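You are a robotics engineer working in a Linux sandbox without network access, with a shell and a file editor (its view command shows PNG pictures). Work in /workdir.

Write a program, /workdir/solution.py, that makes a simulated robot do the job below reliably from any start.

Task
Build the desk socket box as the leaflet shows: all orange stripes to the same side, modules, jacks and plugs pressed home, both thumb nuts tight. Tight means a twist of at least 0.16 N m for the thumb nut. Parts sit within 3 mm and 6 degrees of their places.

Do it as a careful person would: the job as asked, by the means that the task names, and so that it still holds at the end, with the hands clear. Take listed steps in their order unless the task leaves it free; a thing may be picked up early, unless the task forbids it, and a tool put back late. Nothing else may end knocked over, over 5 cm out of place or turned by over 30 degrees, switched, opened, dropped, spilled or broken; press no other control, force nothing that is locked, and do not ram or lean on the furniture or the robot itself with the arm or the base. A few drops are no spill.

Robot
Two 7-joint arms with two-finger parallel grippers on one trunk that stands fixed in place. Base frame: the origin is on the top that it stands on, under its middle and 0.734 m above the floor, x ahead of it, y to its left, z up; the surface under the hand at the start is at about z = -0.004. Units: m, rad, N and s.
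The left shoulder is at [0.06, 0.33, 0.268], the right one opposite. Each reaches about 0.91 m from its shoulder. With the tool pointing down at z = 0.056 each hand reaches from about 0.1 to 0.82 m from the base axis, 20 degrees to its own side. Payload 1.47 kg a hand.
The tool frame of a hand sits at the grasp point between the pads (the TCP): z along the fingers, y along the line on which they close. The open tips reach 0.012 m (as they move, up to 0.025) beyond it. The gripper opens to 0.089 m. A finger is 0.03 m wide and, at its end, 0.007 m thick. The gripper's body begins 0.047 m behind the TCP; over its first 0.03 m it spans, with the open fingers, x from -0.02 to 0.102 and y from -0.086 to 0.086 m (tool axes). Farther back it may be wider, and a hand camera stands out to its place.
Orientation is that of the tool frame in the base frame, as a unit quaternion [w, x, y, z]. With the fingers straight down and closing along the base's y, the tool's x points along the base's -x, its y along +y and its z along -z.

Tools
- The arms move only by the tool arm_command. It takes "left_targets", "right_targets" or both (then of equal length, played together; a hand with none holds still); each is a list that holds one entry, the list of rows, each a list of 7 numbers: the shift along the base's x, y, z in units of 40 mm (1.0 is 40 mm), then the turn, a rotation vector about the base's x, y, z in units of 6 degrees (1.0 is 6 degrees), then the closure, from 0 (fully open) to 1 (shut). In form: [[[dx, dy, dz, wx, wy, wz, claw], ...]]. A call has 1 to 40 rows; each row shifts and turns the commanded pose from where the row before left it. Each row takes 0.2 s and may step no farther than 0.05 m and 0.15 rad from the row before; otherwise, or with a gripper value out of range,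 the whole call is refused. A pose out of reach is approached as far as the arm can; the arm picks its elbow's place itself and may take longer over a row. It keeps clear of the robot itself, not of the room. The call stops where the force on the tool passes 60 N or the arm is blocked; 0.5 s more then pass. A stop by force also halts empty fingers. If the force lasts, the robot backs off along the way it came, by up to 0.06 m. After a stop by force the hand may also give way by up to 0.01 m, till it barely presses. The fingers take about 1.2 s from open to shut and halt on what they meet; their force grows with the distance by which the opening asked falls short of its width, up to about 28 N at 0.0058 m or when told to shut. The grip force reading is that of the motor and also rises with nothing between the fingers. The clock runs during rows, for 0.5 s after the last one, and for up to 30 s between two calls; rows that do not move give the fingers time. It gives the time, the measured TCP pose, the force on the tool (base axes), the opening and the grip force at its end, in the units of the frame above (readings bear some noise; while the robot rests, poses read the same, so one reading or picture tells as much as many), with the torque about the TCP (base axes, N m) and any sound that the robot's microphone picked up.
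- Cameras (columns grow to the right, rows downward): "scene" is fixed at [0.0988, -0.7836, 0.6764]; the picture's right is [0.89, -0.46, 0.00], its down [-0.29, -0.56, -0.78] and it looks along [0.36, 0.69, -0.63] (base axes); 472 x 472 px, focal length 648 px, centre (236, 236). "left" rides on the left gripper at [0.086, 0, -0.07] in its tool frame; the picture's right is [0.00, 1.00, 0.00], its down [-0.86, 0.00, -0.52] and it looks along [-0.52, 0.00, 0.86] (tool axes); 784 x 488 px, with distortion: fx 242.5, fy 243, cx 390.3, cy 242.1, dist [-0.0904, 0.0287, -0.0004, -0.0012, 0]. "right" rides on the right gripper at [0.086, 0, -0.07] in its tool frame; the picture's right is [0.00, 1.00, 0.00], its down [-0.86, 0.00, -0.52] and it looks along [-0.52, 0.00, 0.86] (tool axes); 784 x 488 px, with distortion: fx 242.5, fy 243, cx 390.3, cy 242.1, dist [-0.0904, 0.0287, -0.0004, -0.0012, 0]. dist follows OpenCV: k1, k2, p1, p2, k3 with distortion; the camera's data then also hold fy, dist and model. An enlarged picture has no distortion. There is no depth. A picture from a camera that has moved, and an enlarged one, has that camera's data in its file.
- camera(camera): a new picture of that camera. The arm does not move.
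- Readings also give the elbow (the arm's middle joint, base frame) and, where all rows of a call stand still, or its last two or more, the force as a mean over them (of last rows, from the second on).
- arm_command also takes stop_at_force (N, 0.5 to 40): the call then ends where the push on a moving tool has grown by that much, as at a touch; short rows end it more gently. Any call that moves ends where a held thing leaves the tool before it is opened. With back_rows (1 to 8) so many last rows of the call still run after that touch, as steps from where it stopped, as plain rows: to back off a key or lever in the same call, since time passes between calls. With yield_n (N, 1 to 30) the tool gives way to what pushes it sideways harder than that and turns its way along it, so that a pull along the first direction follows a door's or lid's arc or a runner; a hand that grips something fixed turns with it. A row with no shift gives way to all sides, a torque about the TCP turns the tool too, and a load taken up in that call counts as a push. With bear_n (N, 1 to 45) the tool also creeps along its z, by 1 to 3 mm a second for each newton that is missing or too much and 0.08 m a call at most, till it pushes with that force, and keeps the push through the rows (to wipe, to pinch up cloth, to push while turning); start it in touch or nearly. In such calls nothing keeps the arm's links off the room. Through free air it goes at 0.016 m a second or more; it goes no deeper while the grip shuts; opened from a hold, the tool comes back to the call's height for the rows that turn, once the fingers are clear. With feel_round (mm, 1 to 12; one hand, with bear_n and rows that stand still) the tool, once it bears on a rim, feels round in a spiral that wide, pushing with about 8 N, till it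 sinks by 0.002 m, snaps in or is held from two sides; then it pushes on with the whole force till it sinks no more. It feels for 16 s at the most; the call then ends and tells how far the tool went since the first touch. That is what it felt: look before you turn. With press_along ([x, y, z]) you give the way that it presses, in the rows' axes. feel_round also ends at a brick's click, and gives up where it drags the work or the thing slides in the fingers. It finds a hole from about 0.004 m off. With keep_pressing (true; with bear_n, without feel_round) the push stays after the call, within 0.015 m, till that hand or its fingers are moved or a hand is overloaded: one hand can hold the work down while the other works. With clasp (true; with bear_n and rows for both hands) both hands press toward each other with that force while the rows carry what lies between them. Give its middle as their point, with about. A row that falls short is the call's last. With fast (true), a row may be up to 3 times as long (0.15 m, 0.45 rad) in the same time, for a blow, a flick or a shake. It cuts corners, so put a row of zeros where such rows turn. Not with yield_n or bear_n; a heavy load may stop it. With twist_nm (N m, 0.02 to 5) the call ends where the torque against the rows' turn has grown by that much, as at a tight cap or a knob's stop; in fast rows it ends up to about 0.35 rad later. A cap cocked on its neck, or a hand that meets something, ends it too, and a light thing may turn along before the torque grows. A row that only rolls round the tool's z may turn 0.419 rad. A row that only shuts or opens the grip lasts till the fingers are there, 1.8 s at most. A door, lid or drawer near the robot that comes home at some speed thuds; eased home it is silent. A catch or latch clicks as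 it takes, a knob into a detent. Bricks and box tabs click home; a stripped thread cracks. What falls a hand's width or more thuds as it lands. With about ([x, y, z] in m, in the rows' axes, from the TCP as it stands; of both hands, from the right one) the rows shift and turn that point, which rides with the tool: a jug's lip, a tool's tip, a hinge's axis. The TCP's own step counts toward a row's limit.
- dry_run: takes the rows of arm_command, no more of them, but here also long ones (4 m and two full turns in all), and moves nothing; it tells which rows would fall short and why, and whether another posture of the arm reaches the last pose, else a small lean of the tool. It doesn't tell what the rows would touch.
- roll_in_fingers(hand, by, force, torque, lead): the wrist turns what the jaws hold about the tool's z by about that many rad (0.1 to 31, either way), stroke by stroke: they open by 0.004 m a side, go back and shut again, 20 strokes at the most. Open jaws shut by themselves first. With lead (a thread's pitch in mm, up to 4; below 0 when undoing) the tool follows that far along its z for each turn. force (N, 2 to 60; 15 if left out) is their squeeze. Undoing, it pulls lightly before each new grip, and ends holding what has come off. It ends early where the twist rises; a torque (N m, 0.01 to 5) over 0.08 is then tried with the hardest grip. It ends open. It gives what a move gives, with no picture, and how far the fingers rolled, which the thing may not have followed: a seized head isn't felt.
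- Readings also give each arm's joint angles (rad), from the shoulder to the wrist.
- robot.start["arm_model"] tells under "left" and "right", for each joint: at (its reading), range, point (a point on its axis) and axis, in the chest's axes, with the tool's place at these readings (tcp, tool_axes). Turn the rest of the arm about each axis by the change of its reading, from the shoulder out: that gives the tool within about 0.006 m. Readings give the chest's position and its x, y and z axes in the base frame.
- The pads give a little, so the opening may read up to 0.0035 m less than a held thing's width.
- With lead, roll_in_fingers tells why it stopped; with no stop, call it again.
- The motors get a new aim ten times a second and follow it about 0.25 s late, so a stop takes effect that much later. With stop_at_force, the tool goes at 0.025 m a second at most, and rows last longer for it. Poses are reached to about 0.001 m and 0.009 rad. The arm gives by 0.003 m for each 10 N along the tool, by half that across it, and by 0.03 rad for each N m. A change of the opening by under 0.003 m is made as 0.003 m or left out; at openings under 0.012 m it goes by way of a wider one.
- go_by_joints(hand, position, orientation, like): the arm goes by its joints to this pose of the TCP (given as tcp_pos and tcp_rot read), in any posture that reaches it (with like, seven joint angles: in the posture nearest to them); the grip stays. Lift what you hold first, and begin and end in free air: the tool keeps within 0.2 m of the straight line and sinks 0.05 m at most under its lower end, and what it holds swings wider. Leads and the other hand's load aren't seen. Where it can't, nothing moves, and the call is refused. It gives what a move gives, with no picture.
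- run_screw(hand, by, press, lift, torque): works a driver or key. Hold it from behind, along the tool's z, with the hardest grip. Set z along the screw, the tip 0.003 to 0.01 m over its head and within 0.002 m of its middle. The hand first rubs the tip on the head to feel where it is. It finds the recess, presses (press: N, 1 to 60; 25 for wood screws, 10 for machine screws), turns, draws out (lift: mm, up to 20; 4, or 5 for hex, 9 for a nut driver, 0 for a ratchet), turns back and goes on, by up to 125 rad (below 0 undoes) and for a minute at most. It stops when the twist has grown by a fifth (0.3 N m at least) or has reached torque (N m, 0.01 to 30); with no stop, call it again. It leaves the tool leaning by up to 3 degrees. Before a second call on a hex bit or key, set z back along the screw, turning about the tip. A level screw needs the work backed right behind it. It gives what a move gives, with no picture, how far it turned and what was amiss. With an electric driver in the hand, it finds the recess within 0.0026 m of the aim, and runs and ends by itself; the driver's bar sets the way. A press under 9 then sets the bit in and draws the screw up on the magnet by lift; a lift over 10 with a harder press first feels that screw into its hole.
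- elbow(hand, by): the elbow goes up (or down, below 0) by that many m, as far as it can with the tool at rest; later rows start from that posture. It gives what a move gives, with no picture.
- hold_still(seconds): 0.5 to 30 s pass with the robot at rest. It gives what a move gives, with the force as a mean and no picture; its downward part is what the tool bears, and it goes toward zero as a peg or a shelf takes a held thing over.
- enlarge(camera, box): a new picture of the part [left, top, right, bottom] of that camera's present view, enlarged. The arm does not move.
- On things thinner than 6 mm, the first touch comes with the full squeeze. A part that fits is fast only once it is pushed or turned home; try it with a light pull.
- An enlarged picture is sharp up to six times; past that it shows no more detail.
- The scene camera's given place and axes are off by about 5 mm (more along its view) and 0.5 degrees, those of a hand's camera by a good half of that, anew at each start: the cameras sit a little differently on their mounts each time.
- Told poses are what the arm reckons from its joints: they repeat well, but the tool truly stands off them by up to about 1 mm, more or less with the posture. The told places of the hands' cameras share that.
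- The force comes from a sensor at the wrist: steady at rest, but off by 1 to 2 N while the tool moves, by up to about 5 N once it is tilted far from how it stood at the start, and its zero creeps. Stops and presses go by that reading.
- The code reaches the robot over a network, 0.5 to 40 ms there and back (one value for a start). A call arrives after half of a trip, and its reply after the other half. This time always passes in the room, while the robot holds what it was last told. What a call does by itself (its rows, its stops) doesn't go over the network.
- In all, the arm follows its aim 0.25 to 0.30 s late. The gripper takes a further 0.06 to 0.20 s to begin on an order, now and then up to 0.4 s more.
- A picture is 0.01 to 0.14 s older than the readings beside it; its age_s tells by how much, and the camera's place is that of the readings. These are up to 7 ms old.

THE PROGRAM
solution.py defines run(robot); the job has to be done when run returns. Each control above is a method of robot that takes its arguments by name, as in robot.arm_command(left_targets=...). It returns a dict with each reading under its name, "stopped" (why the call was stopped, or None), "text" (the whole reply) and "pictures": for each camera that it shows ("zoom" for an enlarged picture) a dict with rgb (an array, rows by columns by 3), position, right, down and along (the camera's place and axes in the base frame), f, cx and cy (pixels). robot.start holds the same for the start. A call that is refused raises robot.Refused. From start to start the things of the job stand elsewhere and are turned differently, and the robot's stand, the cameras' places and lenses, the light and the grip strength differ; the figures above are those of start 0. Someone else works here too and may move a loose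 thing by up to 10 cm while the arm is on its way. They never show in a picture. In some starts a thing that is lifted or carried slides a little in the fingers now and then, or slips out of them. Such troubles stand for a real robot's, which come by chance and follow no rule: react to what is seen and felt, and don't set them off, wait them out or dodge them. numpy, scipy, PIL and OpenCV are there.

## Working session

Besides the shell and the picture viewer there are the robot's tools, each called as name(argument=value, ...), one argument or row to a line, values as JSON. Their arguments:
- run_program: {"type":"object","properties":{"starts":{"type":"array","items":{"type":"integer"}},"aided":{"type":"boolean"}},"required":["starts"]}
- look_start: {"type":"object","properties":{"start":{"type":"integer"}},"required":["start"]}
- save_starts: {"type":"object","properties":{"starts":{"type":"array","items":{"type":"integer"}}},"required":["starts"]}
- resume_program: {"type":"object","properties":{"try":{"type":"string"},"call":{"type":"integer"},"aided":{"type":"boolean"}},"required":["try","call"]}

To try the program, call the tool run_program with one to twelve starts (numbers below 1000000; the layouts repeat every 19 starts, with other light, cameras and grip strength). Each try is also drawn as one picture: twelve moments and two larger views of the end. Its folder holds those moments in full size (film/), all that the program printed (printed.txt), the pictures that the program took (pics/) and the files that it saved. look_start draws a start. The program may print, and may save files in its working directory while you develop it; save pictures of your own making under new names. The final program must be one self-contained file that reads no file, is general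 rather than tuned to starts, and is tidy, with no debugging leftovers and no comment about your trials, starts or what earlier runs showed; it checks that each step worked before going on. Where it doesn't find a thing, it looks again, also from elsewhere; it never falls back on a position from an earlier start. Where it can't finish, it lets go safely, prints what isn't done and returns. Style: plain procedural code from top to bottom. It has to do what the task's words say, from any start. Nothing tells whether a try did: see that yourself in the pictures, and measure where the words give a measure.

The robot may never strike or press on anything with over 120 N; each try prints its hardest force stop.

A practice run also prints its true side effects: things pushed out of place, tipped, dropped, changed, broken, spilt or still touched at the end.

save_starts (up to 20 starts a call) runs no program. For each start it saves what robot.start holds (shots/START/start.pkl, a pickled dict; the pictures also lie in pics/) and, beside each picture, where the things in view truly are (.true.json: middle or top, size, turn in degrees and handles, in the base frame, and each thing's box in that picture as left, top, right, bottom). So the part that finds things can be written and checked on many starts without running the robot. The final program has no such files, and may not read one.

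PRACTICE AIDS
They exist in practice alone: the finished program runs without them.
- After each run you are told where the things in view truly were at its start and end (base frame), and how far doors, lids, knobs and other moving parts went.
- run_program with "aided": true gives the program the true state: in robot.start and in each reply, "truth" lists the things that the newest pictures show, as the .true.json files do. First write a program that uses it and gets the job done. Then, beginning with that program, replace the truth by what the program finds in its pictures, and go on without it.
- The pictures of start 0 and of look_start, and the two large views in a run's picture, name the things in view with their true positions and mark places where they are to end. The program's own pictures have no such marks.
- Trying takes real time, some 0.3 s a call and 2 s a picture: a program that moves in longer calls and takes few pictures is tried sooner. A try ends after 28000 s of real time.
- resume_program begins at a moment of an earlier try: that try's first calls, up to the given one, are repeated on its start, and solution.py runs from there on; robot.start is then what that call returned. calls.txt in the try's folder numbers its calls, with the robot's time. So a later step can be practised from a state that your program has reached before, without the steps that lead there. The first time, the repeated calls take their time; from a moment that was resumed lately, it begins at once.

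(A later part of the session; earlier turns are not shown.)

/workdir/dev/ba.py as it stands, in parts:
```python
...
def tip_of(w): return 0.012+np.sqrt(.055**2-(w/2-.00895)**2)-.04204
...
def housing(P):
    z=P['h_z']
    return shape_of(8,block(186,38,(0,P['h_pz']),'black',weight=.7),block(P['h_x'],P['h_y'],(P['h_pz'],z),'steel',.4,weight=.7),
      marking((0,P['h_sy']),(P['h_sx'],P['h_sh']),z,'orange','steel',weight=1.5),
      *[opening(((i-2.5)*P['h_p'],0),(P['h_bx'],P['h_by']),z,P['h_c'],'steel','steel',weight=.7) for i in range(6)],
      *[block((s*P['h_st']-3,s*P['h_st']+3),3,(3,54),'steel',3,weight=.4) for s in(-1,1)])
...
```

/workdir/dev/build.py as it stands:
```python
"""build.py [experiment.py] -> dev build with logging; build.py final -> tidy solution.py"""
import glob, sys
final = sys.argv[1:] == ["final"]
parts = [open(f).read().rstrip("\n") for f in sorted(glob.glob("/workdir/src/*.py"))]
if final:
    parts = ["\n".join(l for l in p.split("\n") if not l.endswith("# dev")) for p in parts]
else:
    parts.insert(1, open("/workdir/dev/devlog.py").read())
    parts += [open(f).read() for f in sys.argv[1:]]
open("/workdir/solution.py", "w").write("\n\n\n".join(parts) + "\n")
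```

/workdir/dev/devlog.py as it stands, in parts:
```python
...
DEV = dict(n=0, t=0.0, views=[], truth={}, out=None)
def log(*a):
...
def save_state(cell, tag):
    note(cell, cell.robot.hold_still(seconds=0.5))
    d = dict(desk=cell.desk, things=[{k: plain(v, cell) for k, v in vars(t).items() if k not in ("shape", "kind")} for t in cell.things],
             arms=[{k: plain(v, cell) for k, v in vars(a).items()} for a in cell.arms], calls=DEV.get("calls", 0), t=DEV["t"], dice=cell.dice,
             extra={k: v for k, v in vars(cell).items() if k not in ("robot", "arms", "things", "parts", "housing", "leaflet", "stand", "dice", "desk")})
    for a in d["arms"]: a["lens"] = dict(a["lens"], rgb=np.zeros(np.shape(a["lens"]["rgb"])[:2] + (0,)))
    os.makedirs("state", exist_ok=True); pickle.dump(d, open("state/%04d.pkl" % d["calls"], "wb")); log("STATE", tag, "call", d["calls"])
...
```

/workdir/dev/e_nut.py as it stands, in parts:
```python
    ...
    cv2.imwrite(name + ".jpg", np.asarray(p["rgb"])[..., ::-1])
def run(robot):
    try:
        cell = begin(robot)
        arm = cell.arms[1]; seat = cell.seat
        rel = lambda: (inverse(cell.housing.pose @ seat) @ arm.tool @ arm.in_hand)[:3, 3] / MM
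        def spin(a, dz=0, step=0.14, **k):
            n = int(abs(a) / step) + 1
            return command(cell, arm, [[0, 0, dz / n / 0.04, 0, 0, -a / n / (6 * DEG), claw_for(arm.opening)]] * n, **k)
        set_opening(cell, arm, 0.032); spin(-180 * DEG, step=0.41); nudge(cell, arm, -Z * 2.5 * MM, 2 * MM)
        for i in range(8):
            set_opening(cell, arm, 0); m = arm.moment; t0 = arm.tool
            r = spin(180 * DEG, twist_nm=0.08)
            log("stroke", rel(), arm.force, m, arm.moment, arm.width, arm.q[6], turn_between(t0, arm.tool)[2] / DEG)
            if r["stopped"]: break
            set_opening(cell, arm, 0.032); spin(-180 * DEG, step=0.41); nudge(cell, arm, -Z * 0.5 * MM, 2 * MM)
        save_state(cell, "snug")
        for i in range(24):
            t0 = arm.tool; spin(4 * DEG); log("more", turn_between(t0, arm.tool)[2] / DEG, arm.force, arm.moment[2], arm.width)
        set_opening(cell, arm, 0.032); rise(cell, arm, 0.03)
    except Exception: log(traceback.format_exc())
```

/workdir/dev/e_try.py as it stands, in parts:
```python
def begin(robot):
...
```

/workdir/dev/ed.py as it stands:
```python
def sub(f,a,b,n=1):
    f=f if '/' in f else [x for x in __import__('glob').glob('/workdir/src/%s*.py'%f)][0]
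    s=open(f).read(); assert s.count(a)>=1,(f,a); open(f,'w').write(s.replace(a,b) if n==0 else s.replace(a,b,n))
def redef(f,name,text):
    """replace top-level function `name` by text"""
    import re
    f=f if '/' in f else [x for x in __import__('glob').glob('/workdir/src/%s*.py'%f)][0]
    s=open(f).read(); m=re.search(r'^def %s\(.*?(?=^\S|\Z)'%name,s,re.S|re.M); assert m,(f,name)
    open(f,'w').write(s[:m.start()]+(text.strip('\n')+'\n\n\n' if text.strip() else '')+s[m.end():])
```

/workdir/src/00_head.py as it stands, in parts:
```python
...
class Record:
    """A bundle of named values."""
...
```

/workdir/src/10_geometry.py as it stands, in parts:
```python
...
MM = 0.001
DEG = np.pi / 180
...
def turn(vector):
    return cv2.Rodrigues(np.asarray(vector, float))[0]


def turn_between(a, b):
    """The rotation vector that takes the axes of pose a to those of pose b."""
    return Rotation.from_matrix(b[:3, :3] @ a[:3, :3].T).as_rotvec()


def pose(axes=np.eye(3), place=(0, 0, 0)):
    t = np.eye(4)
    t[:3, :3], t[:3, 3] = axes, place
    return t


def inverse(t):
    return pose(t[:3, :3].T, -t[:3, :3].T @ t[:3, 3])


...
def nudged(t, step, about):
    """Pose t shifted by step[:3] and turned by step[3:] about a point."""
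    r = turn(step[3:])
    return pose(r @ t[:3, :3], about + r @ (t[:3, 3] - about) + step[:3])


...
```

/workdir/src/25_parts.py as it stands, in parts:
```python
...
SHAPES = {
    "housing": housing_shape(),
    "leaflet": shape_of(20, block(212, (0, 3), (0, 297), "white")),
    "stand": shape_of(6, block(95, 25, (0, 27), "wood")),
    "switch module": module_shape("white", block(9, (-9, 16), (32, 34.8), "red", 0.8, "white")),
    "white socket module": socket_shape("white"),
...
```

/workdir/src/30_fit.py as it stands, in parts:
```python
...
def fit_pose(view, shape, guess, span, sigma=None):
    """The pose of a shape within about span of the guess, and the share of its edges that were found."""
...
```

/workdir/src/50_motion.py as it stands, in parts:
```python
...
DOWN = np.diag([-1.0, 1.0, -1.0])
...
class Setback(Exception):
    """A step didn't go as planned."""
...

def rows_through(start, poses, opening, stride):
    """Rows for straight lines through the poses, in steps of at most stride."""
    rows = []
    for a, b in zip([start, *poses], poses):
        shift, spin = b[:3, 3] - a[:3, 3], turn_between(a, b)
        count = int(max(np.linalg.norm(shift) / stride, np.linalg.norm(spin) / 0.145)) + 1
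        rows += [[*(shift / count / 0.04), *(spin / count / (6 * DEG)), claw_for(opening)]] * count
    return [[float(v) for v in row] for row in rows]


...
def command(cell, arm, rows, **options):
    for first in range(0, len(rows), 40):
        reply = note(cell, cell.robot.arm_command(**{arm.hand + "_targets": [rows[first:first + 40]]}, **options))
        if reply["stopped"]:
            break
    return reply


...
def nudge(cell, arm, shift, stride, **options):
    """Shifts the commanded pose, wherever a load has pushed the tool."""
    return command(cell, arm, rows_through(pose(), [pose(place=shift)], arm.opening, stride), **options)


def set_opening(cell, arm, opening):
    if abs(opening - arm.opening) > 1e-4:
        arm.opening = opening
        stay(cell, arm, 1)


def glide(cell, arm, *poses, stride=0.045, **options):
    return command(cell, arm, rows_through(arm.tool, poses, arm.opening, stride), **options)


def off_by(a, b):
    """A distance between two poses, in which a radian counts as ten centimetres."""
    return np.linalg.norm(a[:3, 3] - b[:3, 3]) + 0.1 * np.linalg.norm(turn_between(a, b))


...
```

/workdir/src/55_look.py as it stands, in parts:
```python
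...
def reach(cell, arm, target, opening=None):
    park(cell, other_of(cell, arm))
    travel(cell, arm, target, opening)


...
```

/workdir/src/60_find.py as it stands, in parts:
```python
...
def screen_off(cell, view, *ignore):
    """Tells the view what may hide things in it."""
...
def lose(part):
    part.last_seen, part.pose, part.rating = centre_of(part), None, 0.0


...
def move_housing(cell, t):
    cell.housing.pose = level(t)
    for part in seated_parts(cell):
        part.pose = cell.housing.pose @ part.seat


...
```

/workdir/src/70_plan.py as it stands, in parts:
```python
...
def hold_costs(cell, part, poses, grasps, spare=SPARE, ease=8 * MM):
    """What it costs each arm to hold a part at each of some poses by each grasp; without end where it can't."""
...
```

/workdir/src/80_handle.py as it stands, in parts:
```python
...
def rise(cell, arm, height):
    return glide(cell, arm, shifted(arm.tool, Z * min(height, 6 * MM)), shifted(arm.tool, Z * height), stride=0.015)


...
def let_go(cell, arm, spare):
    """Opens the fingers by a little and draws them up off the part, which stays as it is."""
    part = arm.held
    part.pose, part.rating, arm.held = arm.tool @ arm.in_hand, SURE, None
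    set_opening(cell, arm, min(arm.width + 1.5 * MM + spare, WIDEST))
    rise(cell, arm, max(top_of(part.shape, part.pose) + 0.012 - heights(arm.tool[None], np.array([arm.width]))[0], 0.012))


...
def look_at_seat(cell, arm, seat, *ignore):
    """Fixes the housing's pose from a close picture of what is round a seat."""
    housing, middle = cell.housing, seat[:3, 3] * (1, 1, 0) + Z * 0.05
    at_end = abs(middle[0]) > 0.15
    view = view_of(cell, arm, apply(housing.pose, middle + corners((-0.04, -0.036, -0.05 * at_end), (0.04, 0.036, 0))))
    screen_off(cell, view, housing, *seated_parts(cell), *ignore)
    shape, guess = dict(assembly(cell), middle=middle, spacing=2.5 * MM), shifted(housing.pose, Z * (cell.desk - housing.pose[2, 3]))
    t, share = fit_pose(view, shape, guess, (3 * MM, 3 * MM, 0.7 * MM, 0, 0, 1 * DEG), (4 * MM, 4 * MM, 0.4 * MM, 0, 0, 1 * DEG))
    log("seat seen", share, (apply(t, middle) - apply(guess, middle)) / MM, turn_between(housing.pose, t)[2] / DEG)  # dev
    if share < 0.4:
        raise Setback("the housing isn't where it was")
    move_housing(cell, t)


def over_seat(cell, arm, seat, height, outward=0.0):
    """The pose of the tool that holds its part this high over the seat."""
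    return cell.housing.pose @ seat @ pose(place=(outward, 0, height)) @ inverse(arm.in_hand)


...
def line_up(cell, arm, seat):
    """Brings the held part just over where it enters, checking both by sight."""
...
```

```bash
cd /workdir && dev/L 024 70 200
```

```text
 0.0 RESUMED /workdir/runs/023_start1/state/0655.pkl 995.4 995.4
1003.2 >> stopped in row 2: the torque grew by the amount asked
1003.2 stroke [ 2.543 -0.998 1.02 ] [ 1.6 -1.2 0.4] [-0.03 0.04 0.02] [0.17 0.1 0. ] 0.025 -2.719 -4.7695
1004.2 STATE snug call 662
1004.9 more -3.7022 [ 0.4 -0.6 -0.2] 0.03 0.025
1005.6 more -4.1309 [ 0.1 -0.6 0.5] 0.11 0.025
1006.4 more -3.7314 [ 0.8 -0.6 0.1] 0.13 0.025
1007.1 more -4.1401 [ 0.5 -1.3 1. ] 0.09 0.025
1007.8 more -3.8923 [ 0.1 -0.9 0.6] 0.12 0.025
1008.5 more -4.2039 [ 1.2 0.3 -1.1] 0.13 0.025
1009.2 more -3.8441 [ 1.2 0.3 -0.3] 0.12 0.025
1010.0 more -4.0503 [ 1.8 0.6 -1.1] 0.15 0.025
1010.8 more -3.9102 [ 1.2 0. -0.1] 0.13 0.025
1011.5 more -3.9025 [ 1.3 0.6 -1. ] 0.14 0.025
1012.2 more -4.2417 [ 0.9 -0.3 -0.2] 0.13 0.025
1012.9 more -4.0101 [ 0.4 -0.7 -0.1] 0.12 0.025
1013.6 more -4.1309 [ 1. -0.5 0.3] 0.03 0.025
1014.3 more -3.7978 [ 0.5 -0.5 0.2] 0.04 0.025
1015.0 more -3.6818 [ 0.6 -1.1 1.4] 0.25 0.025
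1015.7 more -4.1826 [ 1.5 0.5 -0.3] 0.22 0.025
1016.5 more -3.9576 [ 0.2 -1. 1.1] 0.23 0.025
1017.2 more -3.9774 [ 0.2 -2. 1. ] 0.23 0.025
1017.9 more -4.0293 [ 1.7 -3. 0.4] 0.22 0.025
1018.6 more -4.0616 [ 2.2 -2.3 0.1] 0.2 0.025
1019.3 more -3.8779 [ 1.4 -3.3 0.7] 0.18 0.025
1020.0 more -3.9176 [ 1.6 -3.7 0.5] 0.17 0.025
1020.7 more -4.215 [ 1.3 -4.3 1.5] 0.14 0.025
1021.5 more -3.8992 [ 1.7 -0.4 0.1] 0.22 0.025
```

```bash
cd /workdir && cat > src/85_nuts.py <<'E'
# ---------------------------------------------------------------- the thumb nuts

NUT_GRIP = 4.5 * MM  # how far down a nut the finger tips take it
NUT_OPENING = 0.031
TWIST = 0.22  # N m, with a reserve over the 0.16 asked for
LEAD = 1 * MM


def turning_pose(cell, seat, yaw, shift, height):
    """The tool on a nut at this height over its seat, shifted along the fingers' width."""
    level_of_tool = seat[:3, 3] + Z * (max(height, 0.5 * MM) + SHAPES["thumb nut"]["hi"][2] - NUT_GRIP + tip_of(0.024))
    return cell.housing.pose @ pose(turn(Z * yaw) @ DOWN, level_of_tool) @ pose(place=X * shift)


def longest_stroke(cell, nut, seat):
    """The arm, the shift and the yaws of the longest clockwise stroke in which the hand keeps off everything."""
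    yaws, found = -np.arange(0, 360, 5) * DEG, []
    for shift in (0, -9 * MM, 9 * MM):
        tools = np.array([turning_pose(cell, seat, yaw, shift, 0) for yaw in yaws])
        grasps = Record(poses=tools, widths=np.full(len(yaws), 0.024), groups=np.arange(len(yaws)))
        for arm, costs in zip(cell.arms, hold_costs(cell, nut, pose()[None], grasps, NUT_OPENING - 0.024, 1 * MM)[0]):
            for first, yaw in enumerate(yaws):
                free = np.roll(costs, -first)[:49]
                steps = (np.logical_and.accumulate(free < 3).sum() - 1) // 6 * 6
                found += [(steps - free[:steps + 1].mean() - 200 * abs(shift), arm, shift, yaw + yaws[:steps + 1])] * bool(steps > 0)
    if not found:
        raise Setback("there is no room to turn the nut")
    return max(found, key=lambda stroke: stroke[0])[1:]


def nut_height(cell, arm, nut, seat):
    """Sees how high the nut stands on its stud."""
    view = look_at_seat(cell, arm, seat, nut)
    screen_off(cell, view, nut, cell.housing, *[part for part in cell.parts if part.name == "end cap"])
    home = cell.housing.pose @ seat
    guesses = [home @ pose(turn(Z * yaw * DEG), Z * height * MM) for yaw in (0, 10, 20) for height in (1, 5)]
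    t, share = max((fit_pose(view, nut.shape, guess, (1 * MM, 1 * MM, 3 * MM, 0, 0, 6 * DEG), (0.2 * MM, 0.2 * MM, 0.01, 0, 0, 0.3)) for guess in guesses), key=lambda fit: fit[1])
    log("nut seen", share, (inverse(home) @ t)[:3, 3] / MM, turn_between(home, t)[2] / DEG % 30)  # dev
    if share < 0.45:
        lose(nut)
        raise Setback("the nut isn't on its stud")
    nut.pose = t
    return t[2, 3] - home[2, 3]


def wind(cell, arm, poses, step, **options):
    """Turns the tool through poses that lie a row apart."""
    return command(cell, arm, rows_through(arm.tool, poses, arm.opening, 0.045, step), **options)


def start_nut(cell, arm, seat):
    """Sets the held nut on its stud and turns it under a light push till a pull shows that its thread has caught."""
    glide(cell, arm, *[over_seat(cell, arm, seat, height) for height in (10 * MM, 2 * MM)], stride=1.3 * MM, stop_at_force=5)
    log("nut touch", (inverse(cell.housing.pose @ seat) @ arm.tool @ arm.in_hand)[:3, 3] / MM)  # dev
    unloaded, axis = arm.force, (arm.tool @ arm.in_hand)[:3, 3]
    glide(cell, arm, *[nudged(arm.tool, np.r_[0, 0, -3 * MM, 0, 0, -angle], axis) for angle in np.linspace(0, START_TURN, 8)], stride=1.6 * MM)
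    nudge(cell, arm, Z * 6 * MM, 1.6 * MM)
    pull = unloaded[2] - arm.force[2]
    log("nut pull", pull, (inverse(cell.housing.pose @ seat) @ arm.tool @ arm.in_hand)[:3, 3] / MM)  # dev
    if pull < 2:
        raise Setback("the nut's thread didn't catch")
    nudge(cell, arm, -Z * 3 * MM, 1.6 * MM)


def tighten(cell, nut, seat):
    """Screws a started nut down stroke by stroke, till it has twice stood up to the full twist."""
    arm, shift, yaws = longest_stroke(cell, nut, seat)
    log("strokes", arm.hand, shift, yaws[[0, -1]] / DEG)  # dev
    reach(cell, arm, turning_pose(cell, seat, yaws[0], shift, 0.02), NUT_OPENING)
    height, stands, unseen = 0.0, 0, np.inf
    for _ in range(int(10 * 2 * np.pi / np.ptp(yaws))):
        if unseen > 6 or stands:
            height, unseen = nut_height(cell, arm, nut, seat), 0.0
        if stands == 2:
            break
        poses = [turning_pose(cell, seat, yaw, shift, height - LEAD * (yaws[0] - yaw) / (2 * np.pi)) for yaw in np.arange(yaws[0], yaws[-1] - DEG, -7.5 * DEG)]
        if off_by(arm.tool, poses[0]) > 1.5 * MM:
            glide(cell, arm, poses[0], stride=4 * MM, stop_at_force=6)
        set_opening(cell, arm, 0)
        stopped = glide(cell, arm, *poses[1:], twist_nm=TWIST)["stopped"]
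        done = int(np.argmin([off_by(arm.tool, t) for t in poses]))
        log("stroke", done * 7.5, bool(stopped), height / MM, arm.force, arm.moment[2], arm.width / MM, DEV["reply"][arm.hand + "_grip_force"], (arm.tool[:3, 3] - poses[done][:3, 3]) / MM)  # dev
        stands = (stands * (done < 5) + 1) * bool(stopped)
        height, unseen = height - LEAD * done / 48, unseen + done * 7.5 * DEG
        set_opening(cell, arm, NUT_OPENING)
        back = [turning_pose(cell, seat, yaw, shift, height) for yaw in np.linspace(yaws[0] - done * 7.5 * DEG, yaws[0], done // 3 + 2)[1:]]
        command(cell, arm, rows_through(arm.tool, back, arm.opening, 0.045, 0.44), fast=True)
    log("tightened", stands, height / MM)  # dev
    return arm, shift, yaws
E
python3 - <<'E'
exec(open('dev/ed.py').read())
redef('85','wind','')
sub('85','LEAD = 1 * MM\n','LEAD = 1 * MM\nSTART_TURN = 45 * DEG\n')
sub('50','def rows_through(start, poses, opening, stride):','def rows_through(start, poses, opening, stride, swing=0.145):')
sub('50','in steps of at most stride."""','in steps of at most a stride and a swing."""')
sub('50','np.linalg.norm(spin) / 0.145))','np.linalg.norm(spin) / swing))')
sub('80','''        raise Setback("the housing isn't where it was")
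    move_housing(cell, t)
''','''        raise Setback("the housing isn't where it was")
    move_housing(cell, t)
    return view
''')
sub('80','guess, (3 * MM, 3 * MM, 0.7 * MM, 0, 0, 1 * DEG)','guess, (5 * MM, 5 * MM, 0.7 * MM, 0, 0, 1.5 * DEG)')
redef('dev/e_nut.py','run','''
def run(robot):
    try:
        cell = begin(robot)
        arm = [a for a in cell.arms if a.held][0]; part, seat = arm.held, cell.seat
        line_up(cell, arm, seat)
        start_nut(cell, arm, seat)
        let_go(cell, arm, 6 * MM)
        arm, shift, yaws = tighten(cell, part, seat)
        save_state(cell, "tight")
        for tw in (0.26, 0.3, 0.35, 0.4, 0.5):
            poses = [turning_pose(cell, seat, yaw, shift, 0) for yaw in yaws[0] - np.arange(7) * 7.5 * DEG]
            set_opening(cell, arm, 0); glide(cell, arm, *poses[1:], twist_nm=tw); log("extra", tw, turn_between(poses[0], arm.tool)[2] / DEG, arm.force, arm.moment[2], arm.width)
            set_opening(cell, arm, NUT_OPENING); glide(cell, arm, poses[0]); nut_height(cell, arm, part, seat)
        rise(cell, arm, 0.03)
    except Exception: log(traceback.format_exc())
''')
E
python3 dev/build.py dev/e_try.py dev/e_nut.py
```

```text
(no output)
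```

resume_program(
  try="022_start1",
  call=597,
)

```text
start 1: the program ran to its end; ended at 1066 s after 93 calls; force stops 0; side effects: none; picture: runs/025_start1/film.png
truly, at the start (base frame, m): socket housing middle [0.335, -0.025, 0.026], turned -101.0 degrees; end cap middle [0.086, -0.188, 0.019], turned -5.0 degrees; end cap middle [0.161, -0.197, 0.019], turned -3.0 degrees; switch module middle [0.293, 0.284, 0.017], turned 110.0 degrees; socket module middle [0.204, 0.065, 0.015], turned -52.0 degrees; socket module middle [0.372, 0.437, 0.015], turned -97.0 degrees; charging module middle [0.556, 0.492, 0.015], turned 1.0 degrees; data module middle [0.368, 0.245, 0.015], turned 2.0 degrees; phone module middle [0.455, 0.218, 0.015], turned -120.0 degrees; network jack middle [0.597, 0.283, 0.007], turned 143.0 degrees; network jack middle [0.503, 0.375, 0.007], turned 51.0 degrees; network jack middle [0.125, 0.004, 0.007], turned -27.0 degrees; network jack middle [0.503, 0.138, 0.007], turned -63.0 degrees; tablet charger middle [0.429, -0.076, 0.012], turned -165.0 degrees; power adaptor middle [0.277, -0.294, 0.014], turned 64.0 degrees; stick light middle [0.384, -0.334, 0.038], turned -92.0 degrees
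truly, at the end (base frame, m): socket housing middle [0.34, -0.026, 0.026], turned -101.0 degrees; end cap middle [0.308, -0.189, 0.025], turned -102.0 degrees; end cap middle [0.372, 0.137, 0.025], turned 78.0 degrees; switch module middle [0.363, 0.091, 0.039], turned -101.0 degrees; socket module middle [0.354, 0.044, 0.037], turned -101.0 degrees; socket module middle [0.344, -0.003, 0.037], turned -101.0 degrees; charging module middle [0.335, -0.05, 0.037], turned -101.0 degrees; data module middle [0.326, -0.097, 0.037], turned -101.0 degrees; phone module middle [0.316, -0.144, 0.037], turned -101.0 degrees; network jack middle [0.33, -0.087, 0.05], turned -101.0 degrees; network jack middle [0.326, -0.108, 0.05], turned 79.0 degrees; network jack middle [0.32, -0.134, 0.05], turned -101.0 degrees; network jack middle [0.316, -0.154, 0.056], turned -101.0 degrees; tablet charger middle [0.429, -0.076, 0.012], turned -165.0 degrees; thumb nut middle [0.371, 0.129, 0.052], turned -12.0 degrees; thumb nut middle [0.464, -0.009, 0.006], turned 8.0 degrees
```

```bash
cd /workdir && dev/L 025 90 200
```

```text
 0.0 RESUMED /workdir/runs/022_start1/state/0599.pkl 901.0 901.0
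 902.8 load thumb nut 0.8865 [-1.236 -0.004 1.29 ] [-0.064 0.431 -0.26 ]
 902.8 seat seen 0.6719 [-0.301 0.216 0.48 ] 0.1233
 906.5 >> stopped in row 8 TOUCH
 906.5 nut touch [-0.099 0.537 6.329]
 910.1 nut pull 6.7 [-0.323 0.743 6.532]
 913.4 strokes right 0 [-240. -480.]
 918.8 seat seen 0.8258 [-0.688 -0.716 0.704] -1.1635
 918.8 nut seen 0.9518 [-0.188 0.063 5.943] 18.4036
 928.4 stroke 240.0 False 5.9431 [ 0.4 -3.6 0.3] -0.03 25.0 27.9 [-0.698 0.319 -0.424]
 940.3 stroke 240.0 False 5.2764 [-0.3 2.3 0.4] 0.03 25.0 27.7 [0.402 0.019 0.043]
 944.1 seat seen 0.8309 [ 0.71 -0.184 0.351] -0.1619
 944.1 nut seen 0.9296 [-0.082 0.062 4.465] 17.4992
 953.2 stroke 240.0 False 4.4655 [ 0.8 -2.8 0.1] 0.01 24.2 27.7 [ 0.593 -0.297 -1.093]
 965.6 stroke 240.0 False 3.7988 [ 1.1 1.9 -2.7] -0.03 25.0 28.0 [-1.007 -0.297 -0.127]
 970.2 seat seen 0.8396 [-0.612 -0.447 0.448] 0.0878
 970.2 nut seen 0.9284 [-0.098 0.072 3.211] 16.5181
 978.7 stroke 240.0 False 3.2107 [ 1.1 1.7 -0.1] 0.0 25.0 27.9 [-0.195 0.35 -0.336]
 991.3 stroke 240.0 False 2.544 [ 1.1 0.9 -2.7] 0.01 24.2 27.7 [-1.095 0.15 -0.269]
 996.2 seat seen 0.831 [-1.236 0.469 0.536] 0.2285
 996.2 nut seen 0.9014 [-0.126 0.037 1.841] 17.1961
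1005.2 stroke 240.0 False 1.8408 [ 1. -0.5 0. ] -0.02 25.0 27.7 [-0.459 0.181 0.547]
1017.8 stroke 240.0 False 1.1741 [ 1. -3.9 0.5] 0.01 25.0 27.9 [ 0.041 -0.519 0.313]
1021.4 seat seen 0.8295 [-0.053 -0.123 0.405] -0.0368
1021.4 nut seen 0.9041 [-0.059 0.055 0.531] 16.5225
1031.2 >> stopped in row 28: the torque grew by the amount asked
1031.2 stroke 195.0 True 0.5305 [-0.9 -2.4 0.1] -0.16 24.2 28.3 [-0.306 0.004 -0.748]
1034.4 seat seen 0.8441 [0.277 0.128 0.424] 0.006
1034.4 nut seen 0.8536 [-0.126 0.089 0.048] 0.858
1036.8 >> stopped in row 3: the torque grew by the amount asked
1036.8 stroke 7.5 True 0.0476 [-1. -0.3 0.1] -0.02 24.6 28.3 [-0.783 -0.224 -0.668]
1038.4 seat seen 0.8364 [ 0.155 -0.202 0.546] -0.0569
1038.4 nut seen 0.8527 [-0.09 0.107 0.05 ] 29.0346
1038.4 tightened 2 0.0501
1039.7 STATE tight call 666
1041.8 >> stopped in row 3: the torque grew by the amount asked
1041.8 extra 0.26 -7.4555 [-0.8 -0.7 0.4] -0.2 0.025
1043.9 seat seen 0.8295 [-0.206 0.11 0.407] -0.0066
1043.9 nut seen 0.9005 [-0.088 0.137 0.066] 28.1328
1046.4 >> stopped in row 3: the torque grew by the amount asked
1046.4 extra 0.3 -4.5628 [-0.2 -0.1 -0.3] -0.01 0.025
1048.5 seat seen 0.8328 [-0.086 0.037 0.424] 0.0534
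1048.5 nut seen 0.8983 [-0.111 0.101 0.051] 27.1483
1051.8 >> stopped in row 5: the torque grew by the amount asked
1051.8 extra 0.35 -26.2135 [ 1.2 0. -0.4] -0.3 0.0238
1054.0 seat seen 0.8506 [-0.026 0.04 0.437] -0.038
1054.0 nut seen 0.9324 [-0.101 0.085 0.01 ] 18.3715
1056.2 >> stopped in row 2: the torque grew by the amount asked
1056.2 extra 0.4 -2.9571 [ 1.3 -0.6 -0.3] -0.34 0.025
1058.0 seat seen 0.847 [ 0.381 -0.323 0.346] -0.0108
1058.0 nut seen 0.9258 [-0.111 0.065 0.045] 18.3426
1061.9 >> stopped in row 6: the torque grew by the amount asked
1061.9 extra 0.5 -33.8778 [ 1.9 -1.2 -0.4] -0.21 0.0242
1064.8 seat seen 0.8468 [ 2.775 -0.886 0.429] -0.6478
1064.8 nut seen 0.9193 [-0.056 0.074 -0.017] 13.9165
```

```bash
cd /workdir && wc -l src/* dev/*.py && cat src/00* src/10* src/20*
```

```text
    16 src/00_head.py
    63 src/10_geometry.py
   117 src/20_build.py
    94 src/25_parts.py
   192 src/30_fit.py
    66 src/40_arm.py
   133 src/45_clear.py
   178 src/50_motion.py
   119 src/55_look.py
   310 src/60_find.py
   136 src/70_plan.py
   206 src/80_handle.py
    85 src/85_nuts.py
    55 dev/ba.py
    24 dev/ba1.py
    63 dev/ba2.py
    73 dev/ba3.py
    16 dev/ba4.py
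    46 dev/base0.py
    10 dev/build.py
    24 dev/c1.py
    29 dev/c2.py
    20 dev/d1.py
    10 dev/d2.py
    24 dev/d3.py
    37 dev/data.py
    58 dev/devlog.py
    22 dev/e_nut.py
    13 dev/e_survey.py
    53 dev/e_try.py
     9 dev/ed.py
    28 dev/fake.py
    20 dev/k1.py
     7 dev/lib.py
    14 dev/o2.py
    26 dev/ortho.py
    14 dev/ov.py
    24 dev/p1.py
    15 dev/pole.py
    11 dev/tile.py
    24 dev/tr.py
  2484 total
"""Builds the desk socket box: modules, jacks, end caps, thumb nuts and plugs, in the leaflet's order."""
import itertools

import cv2
import numpy as np
from scipy.sparse.csgraph import dijkstra
from scipy.spatial import ConvexHull
from scipy.spatial.transform import Rotation
from scipy.stats import qmc


class Record:
    """A bundle of named values."""

    def __init__(self, **values):
        vars(self).update(values)
# ---------------------------------------------------------------- poses

MM = 0.001
DEG = np.pi / 180
X, Y, Z = np.eye(3)


def unit(v):
    return v / np.maximum(np.linalg.norm(v, axis=-1, keepdims=True), 1e-12)


def turn(vector):
    return cv2.Rodrigues(np.asarray(vector, float))[0]


def turn_between(a, b):
    """The rotation vector that takes the axes of pose a to those of pose b."""
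    return Rotation.from_matrix(b[:3, :3] @ a[:3, :3].T).as_rotvec()


def pose(axes=np.eye(3), place=(0, 0, 0)):
    t = np.eye(4)
    t[:3, :3], t[:3, 3] = axes, place
    return t


def inverse(t):
    return pose(t[:3, :3].T, -t[:3, :3].T @ t[:3, 3])


def shifted(t, by):
    """A pose, or a batch of them, shifted."""
    t = np.array(t)
    t[..., :3, 3] += by
    return t


def nudged(t, step, about):
    """Pose t shifted by step[:3] and turned by step[3:] about a point."""
    r = turn(step[3:])
    return pose(r @ t[:3, :3], about + r @ (t[:3, 3] - about) + step[:3])


def apply(t, points):
    return points @ t[:3, :3].T + t[:3, 3]


def wrap(angle):
    return (angle + np.pi) % (2 * np.pi) - np.pi


def corners(lo, hi):
    return np.array(list(itertools.product(*zip(lo, hi))))


def level(t):
    """Pose t with its z axis set upright."""
    return pose(turn(np.cross(t[:3, 2], Z)) @ t[:3, :3], t[:3, 3])


def nearest_turn(axes):
    u, _, vt = np.linalg.svd(axes)
    return u @ vt
# ---------------------------------------------------------------- shapes, in millimetres

PAINT = dict(desk=(110, 110, 110), steel=(150, 150, 150), grey=(85, 85, 88), white=(190, 190, 185), black=(38, 38, 38),
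             hole=(10, 10, 10), orange=(190, 95, 35), red=(160, 48, 48), blue=(42, 70, 135), yellow=(185, 150, 35),
             green=(50, 120, 55), purple=(88, 50, 135), brass=(180, 135, 40), wood=(185, 140, 80))


def contrast(inside, outside):
    """The change of colour to expect across an edge; zeros where it may go either way."""
    a, b = np.array(PAINT[inside], float), np.array(PAINT[outside], float)
    tint = (a - a.mean()) / (a.mean() + 30) - (b - b.mean()) / (b.mean() + 30)
    if np.linalg.norm(tint) > 0.25:
        return unit(tint) * 1.3
    return np.sign(a.mean() - b.mean()) * np.full(3, 0.45) * (abs(np.log(a.mean() / b.mean())) > 0.8)


def edge(a, b, n1, n2, change, bevel=0.0, printed=False, weight=1.0):
    return dict(a=np.multiply(a, MM), b=np.multiply(b, MM), n1=unit(np.array(n1, float)), n2=unit(np.array(n2, float)),
                contrast=change, bevel=bevel * MM, printed=printed, weight=weight)


def block(x, y, z, paint, bevel=0.0, behind="desk", weight=1.0):
    """A box from its three spans; a single number stands for a span either way from zero."""
    lo, hi = np.array([(-s, s) if np.isscalar(s) else s for s in (x, y, z)], float).T
    edges, axes = [], np.eye(3)
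    for i, s, t in itertools.product(range(3), (-1, 1), (-1, 1)):
        j, k = (i + 1) % 3, (i + 2) % 3
        if hi[i] - lo[i] > 2 * bevel + 1.5:
            at = (lo + hi) / 2 + (s * axes[j] + t * axes[k]) * (hi - lo) / 2
            half = axes[i] * ((hi[i] - lo[i]) / 2 - bevel - 0.3)
            edges.append(edge(at - half, at + half, s * axes[j], t * axes[k], contrast(paint, behind), bevel, False, weight))
    return dict(boxes=[np.array([lo, hi]) * MM], paints=[paint], edges=edges)


def outline(middle, half, z, sides):
    """Ends and outward direction of each side of a rectangle or regular polygon."""
    angles = (np.arange(sides + 1) + 0.5) * 2 * np.pi / sides
    ring = np.column_stack([np.cos(angles), np.sin(angles)]) * (np.sqrt(2) if sides == 4 else 1) * half + middle
    ring = np.column_stack([ring, np.full(sides + 1, z)])
    return [(a, b, unit(np.cross(b - a, Z))) for a, b in zip(ring, ring[1:])]


def marking(middle, half, z, paint, ground, sides=4, weight=1.0):
    edges = [edge(a, b, Z, out, contrast(paint, ground), 0, True, weight) for a, b, out in outline(middle, half, z, sides)]
    return dict(edges=edges, patches=[(middle, np.broadcast_to(half, 2), z, paint)])


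def opening(middle, half, z, chamfer, paint, ground, sides=4, weight=1.0):
    """A hole in a top face, with the outer and the inner edge of its chamfer."""
    edges = [edge(a, b, Z, out, np.zeros(3), 0, True, 0.5 * weight) for a, b, out in outline(middle, np.add(half, chamfer), z, sides)]
    edges += [edge(a, b, Z - 1.3 * out, out, contrast(paint, ground), 0, True, weight) for a, b, out in outline(middle, half, z - chamfer, sides)]
    return dict(edges=edges, patches=[(middle, np.broadcast_to(half, 2), z, paint)])


def disc(radius, z, paint, sides=12):
    edges = [edge(a, b, face, out, contrast(paint, "desk"))
             for height, face in zip(z, (-Z, Z)) for a, b, out in outline((0, 0), radius, height, sides)]
    ring = outline((0, 0), radius, z[0], sides)
    edges += [edge(b, b + Z * (z[1] - z[0]), n1, n2, contrast(paint, "desk"), weight=0.5)
              for (_, b, n1), (_, _, n2) in zip(ring, ring[1:] + ring[:1])]
    boxes = [np.array([[-a, -b, z[0]], [a, b, z[1]]]) * MM for a, b in radius * np.array([[0.87, 0.5], [0.5, 0.87]])]
    return dict(boxes=boxes, paints=[paint] * 2, edges=edges)


def grid(lo, hi, step):
    """Points evenly spread through a box, about a step apart."""
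    counts = np.maximum(1, np.round(np.subtract(hi, lo) / step)).astype(int)
    return np.array(list(itertools.product(*[a + (b - a) * (np.arange(n) + 0.5) / n for a, b, n in zip(lo, hi, counts)])))


def skin_of(boxes, paints, patches, step):
    """Points on a shape's surface, with their normals, paints and weights; printed patches count extra."""
    skin = []
    for box, paint in zip(boxes, paints):
        for axis, end in itertools.product(range(3), (0, 1)):
            face, normal = box.copy(), np.eye(3)[axis] * (2 * end - 1)
            face[:, axis] = box[end, axis]
            points = grid(*face, step)
            area = np.prod(np.delete(box[1] - box[0], axis)) / len(points)
            for p in points:
                covered = ((p + 1e-4 * normal > boxes[:, 0]) & (p + 1e-4 * normal < boxes[:, 1])).all(1).any()
                printed = any((np.abs(p / MM - (*middle, z)) < (*(half + 1), 0.1)).all() for middle, half, z, _ in patches)
                if not covered and not printed:
                    skin.append((p, normal, list(PAINT).index(paint), area))
    for middle, half, z, paint in patches:
        points = grid((*(middle - 0.8 * half), z), (*(middle + 0.8 * half), z), step / MM) * MM
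        skin += [(p, Z, list(PAINT).index(paint), 3 * np.prod(2 * half * MM) / len(points)) for p in points]
    return dict(zip(("points", "normals", "paints", "areas"), map(np.array, zip(*skin))))


def bulk_of(boxes):
    return np.average(boxes.mean(1), 0, np.prod(boxes[:, 1] - boxes[:, 0], 1))


def rests_of(boxes):
    """The poses in which a solid of these boxes lies steadily on a level top at height zero."""
    faces = np.unique(ConvexHull(np.vstack([corners(*box) for box in boxes])).equations.round(6), axis=0)
    centre, rests = bulk_of(boxes), []
    for normal, offset in zip(faces[:, :3], faces[:, 3]):
        sideways = unit(np.cross(normal, X if abs(normal[0]) < 0.8 else Y))
        axes = np.array([np.cross(sideways, -normal), sideways, -normal])
        feet = centre - (normal @ centre + offset) * normal + 1.2 * MM * np.vstack([axes[:2], -axes[:2]])
        if (feet @ faces[:, :3].T + faces[:, 3]).max() < 1e-5 and -offset - normal @ centre < 0.03:
            rests.append(pose(axes, (0, 0, -offset)))
    return sorted(rests, key=lambda t: -t[2, 2])


def edge_table(edges):
    return {key: np.array([e[key] for e in edges]) for key in edges[0]}


def shape_of(spacing, *pieces):
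    boxes, paints, patches, edges = ([v for piece in pieces for v in piece.get(key, [])] for key in ("boxes", "paints", "patches", "edges"))
    boxes = np.array(boxes)
    lo, hi = boxes[:, 0].min(0), boxes[:, 1].max(0)
    return dict(edges=edge_table(edges), boxes=boxes, spacing=spacing * MM, lo=lo, hi=hi, middle=bulk_of(boxes),
                skin=skin_of(boxes, paints, patches, 2 * spacing * MM), sketch=skin_of(boxes, paints, patches, 3.5 * spacing * MM), rests=rests_of(boxes))
```

```bash
cd /workdir && cat src/25*
```

```text
# ---------------------------------------------------------------- the kit

PITCH, DECK, FLOOR, STUD = 48.0, 45.5, 5.0, 158.6  # housing: bay to bay, top face, top of the foot plate, middle to stud
LEAFLET_LEAN = 25 * DEG


def module_shape(paint, *face):
    return shape_of(4, block(20.3, 20.3, (0, 24), "black", 0.3, weight=0.7), block(22.5, 22.5, (24, 32), paint, 0.8),
                    marking((0, -19.2), (20, 2), 32, "orange", paint, weight=1.5), *face)


def socket_shape(paint):
    return module_shape(paint, *[opening((x, 2), 2.3, 32, 1.1, "hole", paint, 8) for x in (-9.5, 9.5)])


def outlet_shape(paint):
    return module_shape(paint, *[opening((x, 2), (7.5, 8.3), 32, 1, "hole", paint) for x in (-10.5, 10.5)])


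def jack_shape(paint):
    return shape_of(2, block(7.3, 8.1, (0, 15), paint, 0.4), block(8.5, 9.5, (15, 24), paint, 0.7))


def plug_shape(paint, x, y, top):
    return shape_of(3, block(x, y, (19, top), paint, 2.5), *[block((p - 2, p + 2), 2, (0, 20), "steel", 2, weight=0.5) for p in (-9.5, 9.5)])


def housing_shape():
    bays = [opening(((i - 2.5) * PITCH, 0), 20.85, DECK, 1.45, "steel", "steel", weight=0.7) for i in range(6)]
    studs = [block((x - 3, x + 3), 3, (FLOOR, 54), "steel", 3, "grey", 0.4) for x in (-STUD, STUD)]
    return shape_of(8, block(186, 38, (0, FLOOR), "black", weight=0.7), block(148.1, 32.9, (FLOOR, DECK), "steel", 0.4, weight=0.7),
                    marking((0, -28.5), (145.1, 2.5), DECK, "orange", "steel", weight=1.5), *bays, *studs)


SHAPES = {
    "housing": housing_shape(),
    "leaflet": shape_of(20, block(212, (0, 3), (0, 297), "white")),
    "stand": shape_of(6, block(95, 25, (0, 27), "wood")),
    "switch module": module_shape("white", block(9, (-9, 16), (32, 34.8), "red", 0.8, "white")),
    "white socket module": socket_shape("white"),
    "red socket module": socket_shape("red"),
    "charging module": module_shape("black", opening((0, 8), (6.25, 2.55), 32, 1, "hole", "black"), opening((0, -4), (4.3, 1.55), 32, 1, "hole", "black")),
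    "data module": outlet_shape("grey"),
    "phone module": outlet_shape("blue"),
    **{paint + " jack": jack_shape(paint) for paint in ("yellow", "green", "purple", "red")},
    "end cap": shape_of(4, block((-9.9, 23.9), 32.9, (0, 40), "black", 0.3), marking((0, 0), 3.5, 40, "hole", "black", 12, 2)),
    "thumb nut": shape_of(3, disc(12.5, (6, 14), "brass"), disc(6.5, (0, 6), "brass"), marking((0, 0), 3.4, 14, "hole", "brass", 12)),
    "charger": plug_shape("white", 18, 12.9, 61),
    "adaptor": plug_shape("black", 19.8, 14.8, 69),
    "stick light": shape_of(2, block(10, 5, (12, 47), "green", 1.5), block(7, 3.3, (46, 48), "white", 0.4, "green"), block(6, 2.25, (0, 12), "steel", weight=0.5)),
}


def kind(paints, lies, grip, turns, entry, proud):
    """How a part shows and usually lies, the box to hold it by, in how many turns it is the same,
    and how far above its seat it enters and may be let go."""
    return Record(paints=paints, lies=lies, grip=grip, turns=turns, entry=entry * MM, proud=proud * MM, grasps=None)


MODULES = {"switch module": "white", "white socket module": "white", "red socket module": "red",
           "charging module": "black", "data module": "black", "phone module": "blue"}
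JACKS = ("yellow jack", "green jack", "purple jack", "red jack")
KINDS = {
    **{name: kind((paint, "orange", "black"), Z, 1, 1, 24, 6) for name, paint in MODULES.items()},
    **{name: kind(name.split()[:1], X, 1, 2, 15, 6) for name in JACKS},
    "end cap": kind(("black",), Z, 0, 1, 49, 0),
    "thumb nut": kind(("yellow",), Z, 0, 12, 9, 7),
    "charger": kind(("white",), Y, 0, 2, 19, 8),
    "adaptor": kind(("black",), Y, 0, 2, 19, 8),
    "stick light": kind(("green",), Y, 0, 2, 12, 3),
}


def in_bay(bay, x, y, z):
    """A place on a seated module, in the housing's frame."""
    return pose(place=np.array([(bay - 2.5) * PITCH + x, y, DECK - 24 + z]) * MM)


def on_stud(end, z):
    return pose(turn(Z * np.pi * (end < 0)).round(), np.array([end * STUD, 0, z]) * MM)


# the leaflet's steps: what goes where, in the frame of the housing, whose stripe is at -y like those of the modules
STEPS = [
    [(name, in_bay(bay, 0, 0, 0)) for bay, name in enumerate(MODULES)],
    [(name, in_bay(4 + i // 2, 21 * (i % 2) - 10.5, 2, 17)) for i, name in enumerate(JACKS)],
    [("end cap", on_stud(end, FLOOR)) for end in (-1, 1)],
    [("thumb nut", on_stud(end, FLOOR + 40)) for end in (-1, 1)],
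    [("charger", in_bay(1, 0, 2, 13)), ("adaptor", in_bay(2, 0, 2, 13)), ("stick light", in_bay(3, 0, 8, 20))],
]


def new_thing(name, margin):
    return Record(name=name, shape=SHAPES[name], kind=KINDS.get(name), pose=None, rating=0.0, margin=margin, seated=False, seat=None, last_seen=None)
```

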